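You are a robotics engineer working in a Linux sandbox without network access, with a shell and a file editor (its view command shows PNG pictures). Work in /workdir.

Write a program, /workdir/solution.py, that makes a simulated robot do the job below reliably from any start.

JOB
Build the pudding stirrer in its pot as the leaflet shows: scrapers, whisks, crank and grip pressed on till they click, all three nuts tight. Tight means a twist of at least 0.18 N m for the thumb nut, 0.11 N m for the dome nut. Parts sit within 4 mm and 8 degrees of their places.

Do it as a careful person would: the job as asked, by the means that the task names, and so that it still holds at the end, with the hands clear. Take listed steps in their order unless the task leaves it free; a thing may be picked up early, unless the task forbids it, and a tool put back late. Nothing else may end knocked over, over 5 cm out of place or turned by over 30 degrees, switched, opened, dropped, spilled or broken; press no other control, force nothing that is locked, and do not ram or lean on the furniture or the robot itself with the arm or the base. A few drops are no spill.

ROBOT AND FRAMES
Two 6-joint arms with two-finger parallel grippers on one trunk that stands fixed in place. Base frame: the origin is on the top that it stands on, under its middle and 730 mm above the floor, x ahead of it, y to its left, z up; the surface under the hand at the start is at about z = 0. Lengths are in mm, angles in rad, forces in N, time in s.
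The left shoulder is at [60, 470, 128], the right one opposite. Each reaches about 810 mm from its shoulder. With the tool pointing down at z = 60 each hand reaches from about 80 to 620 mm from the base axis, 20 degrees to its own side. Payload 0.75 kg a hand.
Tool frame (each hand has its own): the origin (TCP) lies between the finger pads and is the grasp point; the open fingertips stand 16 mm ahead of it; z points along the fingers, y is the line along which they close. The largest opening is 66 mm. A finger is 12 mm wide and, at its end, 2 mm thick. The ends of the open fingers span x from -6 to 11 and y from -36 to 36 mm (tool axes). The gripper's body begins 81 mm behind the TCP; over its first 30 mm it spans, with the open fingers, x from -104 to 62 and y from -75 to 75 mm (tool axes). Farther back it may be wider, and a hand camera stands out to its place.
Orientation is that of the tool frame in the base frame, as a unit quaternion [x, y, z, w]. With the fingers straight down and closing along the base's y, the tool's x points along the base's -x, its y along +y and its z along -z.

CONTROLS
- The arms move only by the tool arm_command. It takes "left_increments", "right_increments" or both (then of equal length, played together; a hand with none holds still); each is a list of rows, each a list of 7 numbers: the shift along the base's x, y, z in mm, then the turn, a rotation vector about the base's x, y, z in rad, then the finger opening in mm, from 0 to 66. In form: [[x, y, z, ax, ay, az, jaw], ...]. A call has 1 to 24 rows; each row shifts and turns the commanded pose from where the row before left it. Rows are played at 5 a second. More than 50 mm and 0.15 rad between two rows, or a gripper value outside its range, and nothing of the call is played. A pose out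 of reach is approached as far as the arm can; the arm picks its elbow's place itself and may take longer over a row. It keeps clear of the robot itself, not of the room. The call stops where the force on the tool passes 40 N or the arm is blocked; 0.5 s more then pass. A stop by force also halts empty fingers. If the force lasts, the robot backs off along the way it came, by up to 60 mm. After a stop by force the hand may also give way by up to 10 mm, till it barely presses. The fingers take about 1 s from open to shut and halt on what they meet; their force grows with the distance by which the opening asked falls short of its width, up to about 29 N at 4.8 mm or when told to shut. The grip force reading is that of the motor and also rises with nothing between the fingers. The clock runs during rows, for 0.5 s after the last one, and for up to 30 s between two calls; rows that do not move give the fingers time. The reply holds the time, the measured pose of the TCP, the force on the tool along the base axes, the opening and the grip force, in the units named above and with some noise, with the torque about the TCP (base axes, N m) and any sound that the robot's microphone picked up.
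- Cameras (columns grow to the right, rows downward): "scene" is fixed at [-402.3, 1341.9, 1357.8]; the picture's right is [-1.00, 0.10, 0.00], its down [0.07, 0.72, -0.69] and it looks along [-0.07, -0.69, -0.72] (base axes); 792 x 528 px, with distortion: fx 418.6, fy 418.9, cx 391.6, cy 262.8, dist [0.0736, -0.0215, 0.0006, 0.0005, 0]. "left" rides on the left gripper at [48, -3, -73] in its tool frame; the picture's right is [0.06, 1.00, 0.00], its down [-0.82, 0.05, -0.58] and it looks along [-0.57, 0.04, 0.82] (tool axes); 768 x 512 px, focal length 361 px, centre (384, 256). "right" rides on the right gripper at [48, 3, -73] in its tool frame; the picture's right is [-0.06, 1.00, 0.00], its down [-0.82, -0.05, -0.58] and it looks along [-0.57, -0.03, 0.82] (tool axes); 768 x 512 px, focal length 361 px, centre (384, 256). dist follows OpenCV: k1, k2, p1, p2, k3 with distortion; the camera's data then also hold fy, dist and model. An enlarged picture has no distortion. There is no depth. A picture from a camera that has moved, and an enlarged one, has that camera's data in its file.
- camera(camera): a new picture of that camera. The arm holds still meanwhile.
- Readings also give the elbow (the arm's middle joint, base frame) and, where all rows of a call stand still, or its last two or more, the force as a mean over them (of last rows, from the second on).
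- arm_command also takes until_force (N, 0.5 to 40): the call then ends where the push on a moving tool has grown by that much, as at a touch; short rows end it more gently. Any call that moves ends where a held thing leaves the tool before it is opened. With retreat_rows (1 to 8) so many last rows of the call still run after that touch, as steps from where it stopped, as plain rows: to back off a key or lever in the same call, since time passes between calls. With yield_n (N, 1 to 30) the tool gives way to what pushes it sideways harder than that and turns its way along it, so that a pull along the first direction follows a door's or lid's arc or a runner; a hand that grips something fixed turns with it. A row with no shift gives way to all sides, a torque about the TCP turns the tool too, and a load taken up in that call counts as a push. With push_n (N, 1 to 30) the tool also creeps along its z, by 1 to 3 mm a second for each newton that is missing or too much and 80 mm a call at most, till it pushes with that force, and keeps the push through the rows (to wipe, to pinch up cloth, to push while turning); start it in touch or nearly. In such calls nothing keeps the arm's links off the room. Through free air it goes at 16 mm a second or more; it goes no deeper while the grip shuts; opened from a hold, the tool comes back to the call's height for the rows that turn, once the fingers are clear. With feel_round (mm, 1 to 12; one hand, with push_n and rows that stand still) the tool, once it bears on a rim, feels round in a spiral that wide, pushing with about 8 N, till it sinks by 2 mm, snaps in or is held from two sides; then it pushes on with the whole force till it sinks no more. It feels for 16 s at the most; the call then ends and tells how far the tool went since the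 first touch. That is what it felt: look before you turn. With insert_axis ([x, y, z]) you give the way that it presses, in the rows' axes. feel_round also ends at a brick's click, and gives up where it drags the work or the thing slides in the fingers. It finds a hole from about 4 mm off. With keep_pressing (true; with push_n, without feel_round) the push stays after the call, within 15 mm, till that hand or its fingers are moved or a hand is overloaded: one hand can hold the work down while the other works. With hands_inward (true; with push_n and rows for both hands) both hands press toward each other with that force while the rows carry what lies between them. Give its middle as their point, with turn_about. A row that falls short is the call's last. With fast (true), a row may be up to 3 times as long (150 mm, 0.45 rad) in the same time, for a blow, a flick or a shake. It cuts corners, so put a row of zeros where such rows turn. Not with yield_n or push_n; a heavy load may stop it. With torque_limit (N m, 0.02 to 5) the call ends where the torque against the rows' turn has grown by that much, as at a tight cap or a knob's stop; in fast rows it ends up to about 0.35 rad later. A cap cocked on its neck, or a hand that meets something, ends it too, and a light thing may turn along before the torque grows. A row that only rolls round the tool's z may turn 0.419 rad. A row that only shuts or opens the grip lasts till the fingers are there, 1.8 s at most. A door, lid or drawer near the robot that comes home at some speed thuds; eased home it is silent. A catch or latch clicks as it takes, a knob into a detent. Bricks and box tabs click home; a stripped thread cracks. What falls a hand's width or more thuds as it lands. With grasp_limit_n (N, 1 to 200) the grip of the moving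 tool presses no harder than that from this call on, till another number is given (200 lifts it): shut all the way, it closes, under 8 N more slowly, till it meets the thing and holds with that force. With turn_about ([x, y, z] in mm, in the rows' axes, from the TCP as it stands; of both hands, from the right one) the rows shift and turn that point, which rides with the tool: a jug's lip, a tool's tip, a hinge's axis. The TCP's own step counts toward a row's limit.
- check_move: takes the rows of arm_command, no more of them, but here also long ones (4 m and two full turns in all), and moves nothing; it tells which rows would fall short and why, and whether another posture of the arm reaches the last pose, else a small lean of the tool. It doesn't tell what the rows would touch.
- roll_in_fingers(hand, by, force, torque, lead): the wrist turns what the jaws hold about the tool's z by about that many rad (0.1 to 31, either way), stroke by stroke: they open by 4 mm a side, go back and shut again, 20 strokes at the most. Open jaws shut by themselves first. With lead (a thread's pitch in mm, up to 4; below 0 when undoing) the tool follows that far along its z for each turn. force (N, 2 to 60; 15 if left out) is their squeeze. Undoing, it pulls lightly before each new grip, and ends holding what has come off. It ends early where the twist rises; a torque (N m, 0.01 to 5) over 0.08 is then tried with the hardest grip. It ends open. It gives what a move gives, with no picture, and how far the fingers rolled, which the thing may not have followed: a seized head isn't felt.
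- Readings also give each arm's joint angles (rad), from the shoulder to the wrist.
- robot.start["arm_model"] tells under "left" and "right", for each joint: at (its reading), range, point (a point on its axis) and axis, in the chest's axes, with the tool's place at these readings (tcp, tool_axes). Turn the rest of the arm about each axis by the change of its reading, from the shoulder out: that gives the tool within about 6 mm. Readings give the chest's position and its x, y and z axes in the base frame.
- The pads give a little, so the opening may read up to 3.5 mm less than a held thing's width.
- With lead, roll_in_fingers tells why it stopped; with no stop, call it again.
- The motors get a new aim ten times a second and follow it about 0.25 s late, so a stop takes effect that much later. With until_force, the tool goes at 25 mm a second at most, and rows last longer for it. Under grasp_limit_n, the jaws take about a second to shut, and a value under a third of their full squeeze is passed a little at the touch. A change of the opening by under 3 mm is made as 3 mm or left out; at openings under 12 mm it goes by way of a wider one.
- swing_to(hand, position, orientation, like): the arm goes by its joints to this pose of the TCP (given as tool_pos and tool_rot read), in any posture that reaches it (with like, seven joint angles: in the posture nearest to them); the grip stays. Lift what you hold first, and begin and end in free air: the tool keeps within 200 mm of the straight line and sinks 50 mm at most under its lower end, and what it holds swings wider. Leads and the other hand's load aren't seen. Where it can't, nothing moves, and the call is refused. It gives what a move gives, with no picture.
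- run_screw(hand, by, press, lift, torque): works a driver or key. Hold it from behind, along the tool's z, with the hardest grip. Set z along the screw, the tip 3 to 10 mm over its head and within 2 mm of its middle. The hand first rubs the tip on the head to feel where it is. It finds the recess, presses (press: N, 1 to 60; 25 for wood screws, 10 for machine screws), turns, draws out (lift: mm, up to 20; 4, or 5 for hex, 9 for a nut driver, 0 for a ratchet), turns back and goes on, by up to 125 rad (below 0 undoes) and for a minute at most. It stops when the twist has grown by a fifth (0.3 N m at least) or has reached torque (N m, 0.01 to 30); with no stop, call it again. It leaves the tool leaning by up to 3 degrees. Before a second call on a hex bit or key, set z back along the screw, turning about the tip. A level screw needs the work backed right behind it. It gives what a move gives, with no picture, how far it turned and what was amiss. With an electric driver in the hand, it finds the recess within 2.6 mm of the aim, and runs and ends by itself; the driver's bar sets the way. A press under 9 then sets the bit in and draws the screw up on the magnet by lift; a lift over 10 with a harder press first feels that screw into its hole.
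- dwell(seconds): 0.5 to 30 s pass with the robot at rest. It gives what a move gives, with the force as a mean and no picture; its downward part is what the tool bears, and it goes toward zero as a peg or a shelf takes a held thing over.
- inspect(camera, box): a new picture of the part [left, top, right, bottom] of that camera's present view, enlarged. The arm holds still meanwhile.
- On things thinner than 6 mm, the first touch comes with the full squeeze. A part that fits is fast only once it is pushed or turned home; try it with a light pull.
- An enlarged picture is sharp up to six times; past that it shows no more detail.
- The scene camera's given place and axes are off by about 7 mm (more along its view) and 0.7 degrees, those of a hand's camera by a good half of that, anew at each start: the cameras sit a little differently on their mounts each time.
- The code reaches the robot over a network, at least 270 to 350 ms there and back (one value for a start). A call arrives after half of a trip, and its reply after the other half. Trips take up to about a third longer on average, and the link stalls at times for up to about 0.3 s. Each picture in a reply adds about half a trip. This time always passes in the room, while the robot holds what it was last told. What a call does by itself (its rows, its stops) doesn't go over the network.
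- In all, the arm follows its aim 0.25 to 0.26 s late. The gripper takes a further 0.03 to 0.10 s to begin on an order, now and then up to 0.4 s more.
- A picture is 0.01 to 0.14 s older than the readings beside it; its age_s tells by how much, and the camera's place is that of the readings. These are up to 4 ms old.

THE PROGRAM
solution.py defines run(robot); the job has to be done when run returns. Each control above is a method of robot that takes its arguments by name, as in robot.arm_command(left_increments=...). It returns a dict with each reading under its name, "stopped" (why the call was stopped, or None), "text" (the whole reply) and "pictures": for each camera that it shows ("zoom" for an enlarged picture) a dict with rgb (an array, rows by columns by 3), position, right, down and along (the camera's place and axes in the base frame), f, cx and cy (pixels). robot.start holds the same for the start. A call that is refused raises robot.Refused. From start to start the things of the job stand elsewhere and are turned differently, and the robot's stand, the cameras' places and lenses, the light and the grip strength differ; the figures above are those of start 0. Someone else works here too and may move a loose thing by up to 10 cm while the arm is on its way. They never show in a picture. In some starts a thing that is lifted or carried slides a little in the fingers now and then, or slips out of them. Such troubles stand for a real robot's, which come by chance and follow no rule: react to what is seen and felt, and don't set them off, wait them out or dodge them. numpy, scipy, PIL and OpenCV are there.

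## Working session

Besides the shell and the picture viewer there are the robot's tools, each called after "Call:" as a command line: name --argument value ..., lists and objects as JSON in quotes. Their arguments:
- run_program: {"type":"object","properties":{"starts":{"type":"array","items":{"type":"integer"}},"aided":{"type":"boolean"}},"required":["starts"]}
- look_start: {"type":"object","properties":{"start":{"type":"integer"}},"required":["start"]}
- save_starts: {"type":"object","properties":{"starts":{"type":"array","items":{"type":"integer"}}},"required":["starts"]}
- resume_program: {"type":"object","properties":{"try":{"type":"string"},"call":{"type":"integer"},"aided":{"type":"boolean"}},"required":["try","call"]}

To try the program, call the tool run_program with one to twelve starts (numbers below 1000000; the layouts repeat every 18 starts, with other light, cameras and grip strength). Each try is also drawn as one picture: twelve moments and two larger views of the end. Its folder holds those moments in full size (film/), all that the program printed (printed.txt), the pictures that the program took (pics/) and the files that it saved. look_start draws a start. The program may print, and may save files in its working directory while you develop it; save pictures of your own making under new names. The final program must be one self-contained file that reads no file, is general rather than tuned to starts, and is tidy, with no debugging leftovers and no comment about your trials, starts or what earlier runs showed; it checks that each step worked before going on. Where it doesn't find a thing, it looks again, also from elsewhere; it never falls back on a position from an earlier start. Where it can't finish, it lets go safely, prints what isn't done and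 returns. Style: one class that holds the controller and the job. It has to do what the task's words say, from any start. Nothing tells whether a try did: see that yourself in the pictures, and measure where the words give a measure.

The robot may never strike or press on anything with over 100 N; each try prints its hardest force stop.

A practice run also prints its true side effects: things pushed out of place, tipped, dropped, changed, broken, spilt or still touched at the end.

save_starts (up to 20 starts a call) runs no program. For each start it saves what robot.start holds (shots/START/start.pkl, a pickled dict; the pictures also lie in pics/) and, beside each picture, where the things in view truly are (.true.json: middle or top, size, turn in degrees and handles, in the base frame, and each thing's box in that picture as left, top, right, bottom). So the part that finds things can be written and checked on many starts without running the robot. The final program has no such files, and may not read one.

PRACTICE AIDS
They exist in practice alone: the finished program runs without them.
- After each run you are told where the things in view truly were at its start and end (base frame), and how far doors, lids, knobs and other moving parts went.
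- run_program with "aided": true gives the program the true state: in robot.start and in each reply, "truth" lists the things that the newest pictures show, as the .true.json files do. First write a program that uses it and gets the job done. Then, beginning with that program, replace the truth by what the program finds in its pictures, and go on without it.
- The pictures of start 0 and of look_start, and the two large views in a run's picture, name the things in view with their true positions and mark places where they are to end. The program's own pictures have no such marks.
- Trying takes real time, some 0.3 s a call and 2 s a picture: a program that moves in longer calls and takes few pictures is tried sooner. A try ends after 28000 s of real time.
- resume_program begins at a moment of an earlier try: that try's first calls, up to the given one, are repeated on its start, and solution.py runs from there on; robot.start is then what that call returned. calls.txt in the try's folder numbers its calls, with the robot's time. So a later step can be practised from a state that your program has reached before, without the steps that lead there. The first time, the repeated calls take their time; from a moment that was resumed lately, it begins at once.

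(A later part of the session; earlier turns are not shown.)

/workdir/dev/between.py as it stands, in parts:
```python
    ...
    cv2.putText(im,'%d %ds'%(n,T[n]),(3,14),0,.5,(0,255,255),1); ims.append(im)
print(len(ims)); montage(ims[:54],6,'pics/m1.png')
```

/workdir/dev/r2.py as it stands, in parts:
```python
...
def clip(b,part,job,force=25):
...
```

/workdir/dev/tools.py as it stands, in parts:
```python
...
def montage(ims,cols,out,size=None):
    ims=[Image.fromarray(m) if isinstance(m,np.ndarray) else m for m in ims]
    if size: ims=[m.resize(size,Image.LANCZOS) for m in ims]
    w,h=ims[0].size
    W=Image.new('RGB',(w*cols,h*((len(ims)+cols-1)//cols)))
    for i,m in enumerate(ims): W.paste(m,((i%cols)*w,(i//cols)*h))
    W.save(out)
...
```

View /workdir/pics/m3.png

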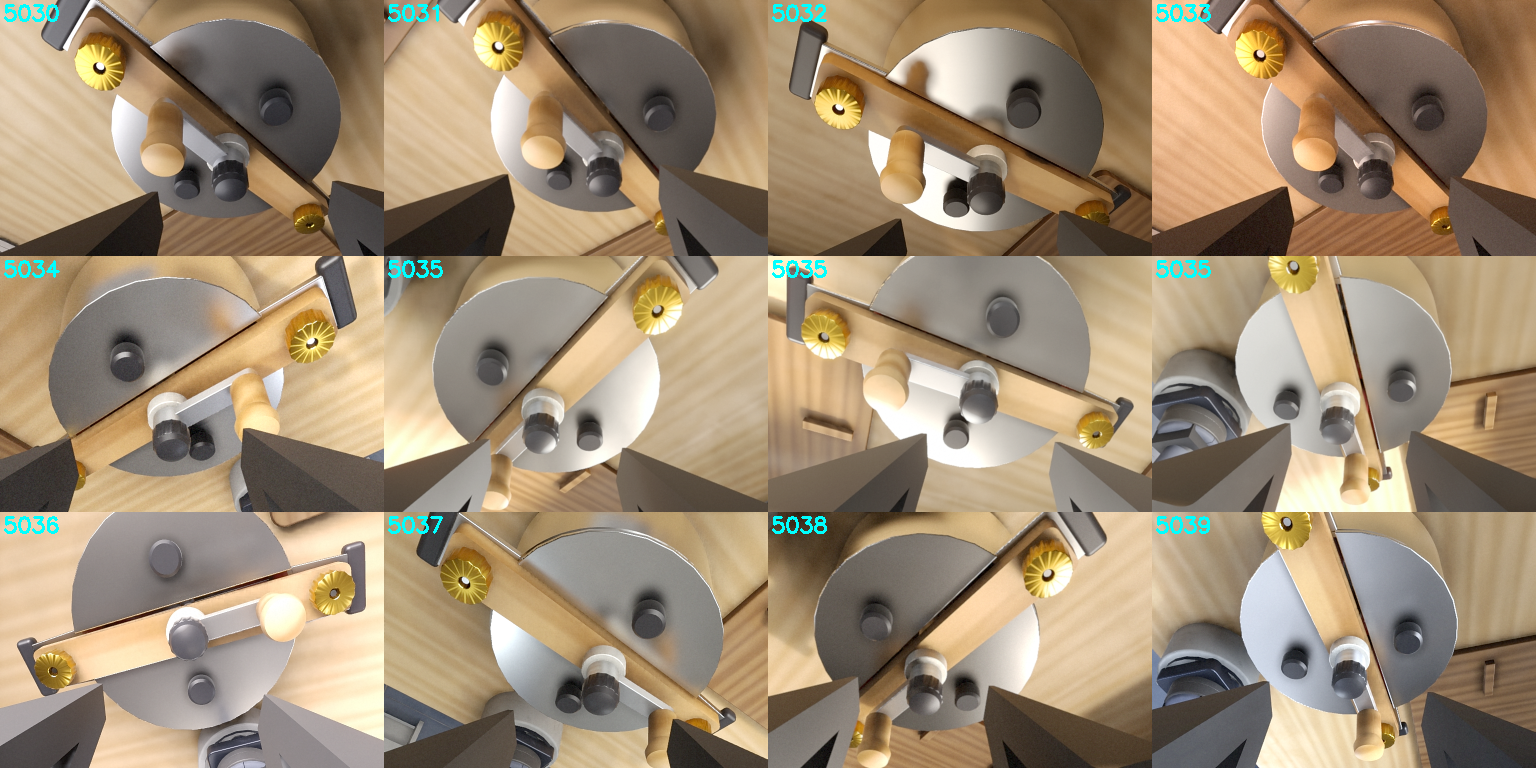

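```bash
cd /workdir && python3 - <<'E'
import sys; sys.path.insert(0,'dev')
from tools import *
fs=sorted(glob.glob('runs/063_start5037/pics/*.png'),key=lambda x:int(x.split('/')[-1].split('_')[0]))
num=lambda f:int(f.split('/')[-1].split('_')[0])
ims=[]
for f in [f for f in fs if 1325<=num(f)<=1670][::2][:42]:
    im=np.array(Image.open(f).convert('RGB')); im=(np.clip(im/max(np.percentile(im,99),60),0,1)**0.7*255).astype(np.uint8); im=cv2.resize(im,(256,171),interpolation=cv2.INTER_AREA); cv2.putText(im,str(num(f)),(3,14),0,.5,(0,255,255),1); ims.append(im)
montage(ims,6,'pics/m1.png')
E
grep -n "WRIST_FRICTION =\|WRIST_FRICTION,\|NUT_TWIST" solution.py | head -5; python3 dev/lint.py; grep -nE "open\(|pickle|truth|start [0-9]|TODO|debug" solution.py | head; sed -n 1,30p solution.py
```

```text
110:WRIST_FRICTION = 0.09
1028:THUMB_NUT_TWIST, DOME_NUT_TWIST = 0.18, 0.11
2200:        self.tighten(hand, nut, shift(z=RIM + 12), THUMB_NUT_TWIST)
2223:        self.tighten(OTHER[hand], nut, shift(z=HUB), DOME_NUT_TWIST)
attrs never read []
undefined []
long [] 2409 lines
"""Builds the pudding stirrer in its pot with two soft arms and their hand cameras.

The arms are first calibrated against the printed leaflet. Parts are then found and
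measured by fitting their outlines to pictures, stood upright where they lie otherwise,
and fitted in the leaflet's order. Every step is checked before the next one begins.
Lengths are in mm, angles in rad; a pose is a 4 x 4 matrix in the base frame.
"""
import re
from dataclasses import dataclass
from functools import lru_cache
from itertools import combinations, product
from types import SimpleNamespace

import cv2
import numpy as np
from scipy import ndimage
from scipy.optimize import least_squares
from scipy.spatial.transform import Rotation

# ---------------------------------------------------------------- poses

X, Y, Z = np.eye(3)


def pose(position=(0, 0, 0), rotation=None):
    matrix = np.eye(4)
    matrix[:3, 3] = position
    if rotation is not None:
        matrix[:3, :3] = rotation
    return matrix
```

View /workdir/pics/m1.png

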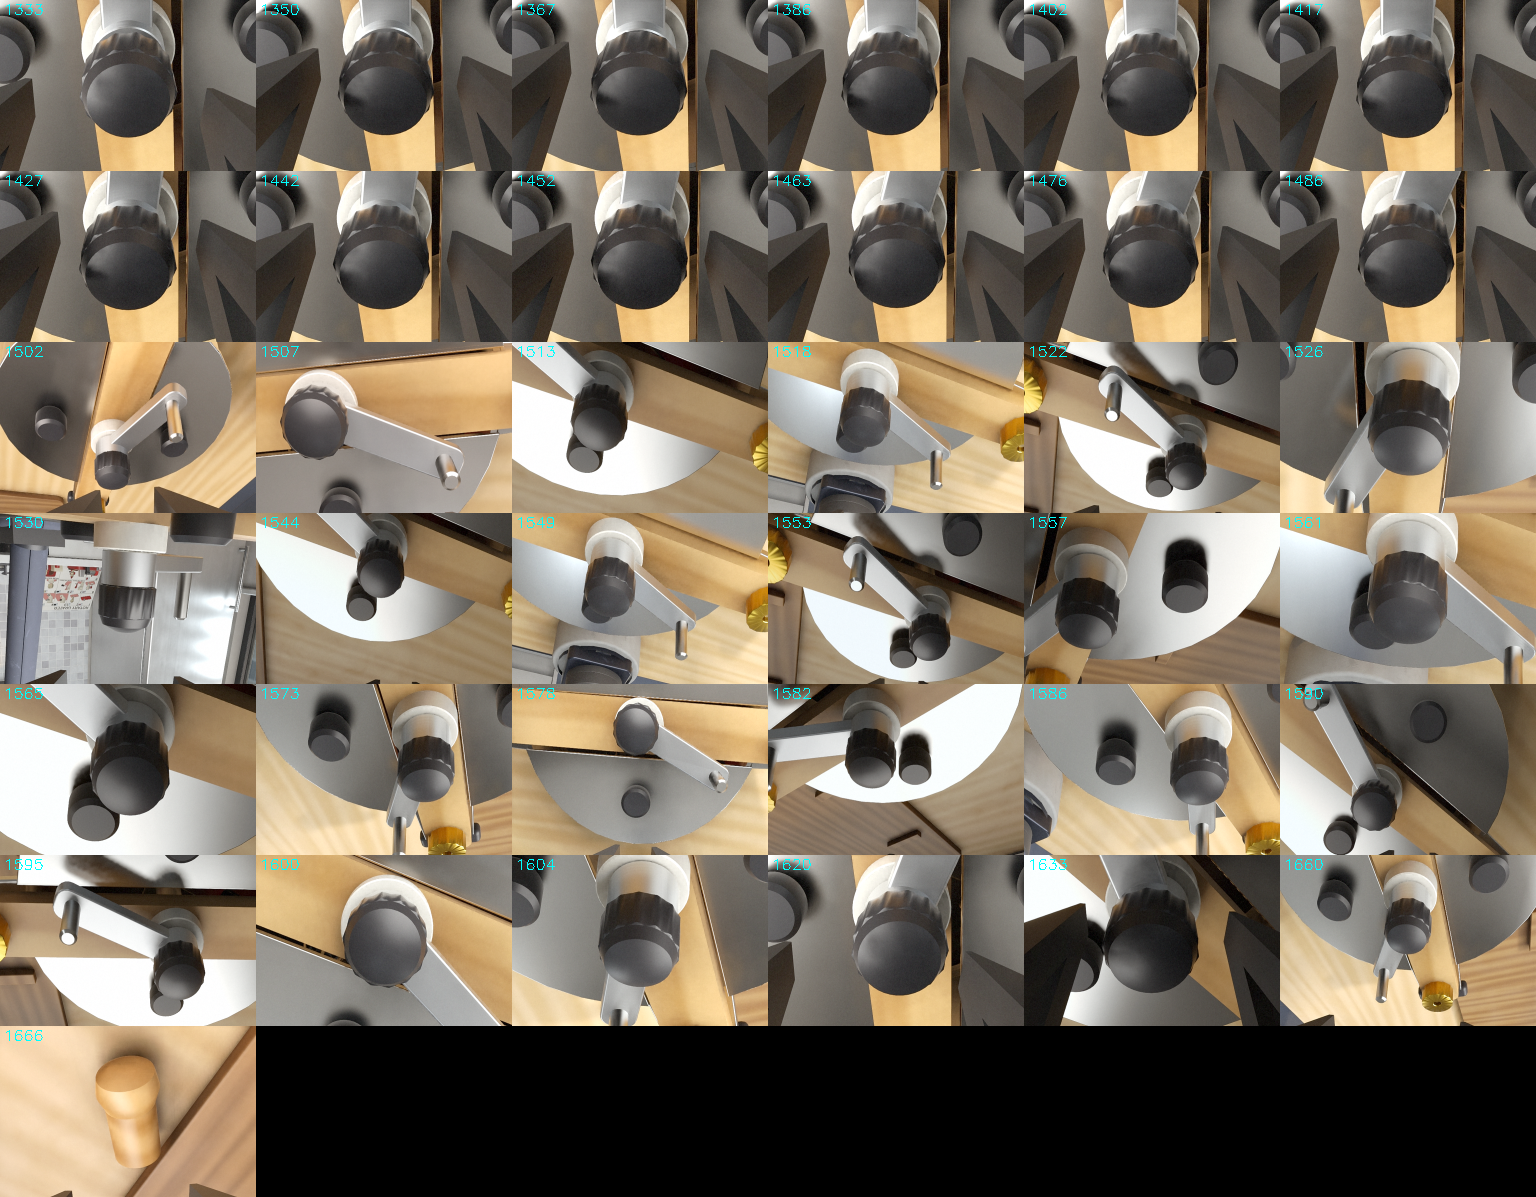

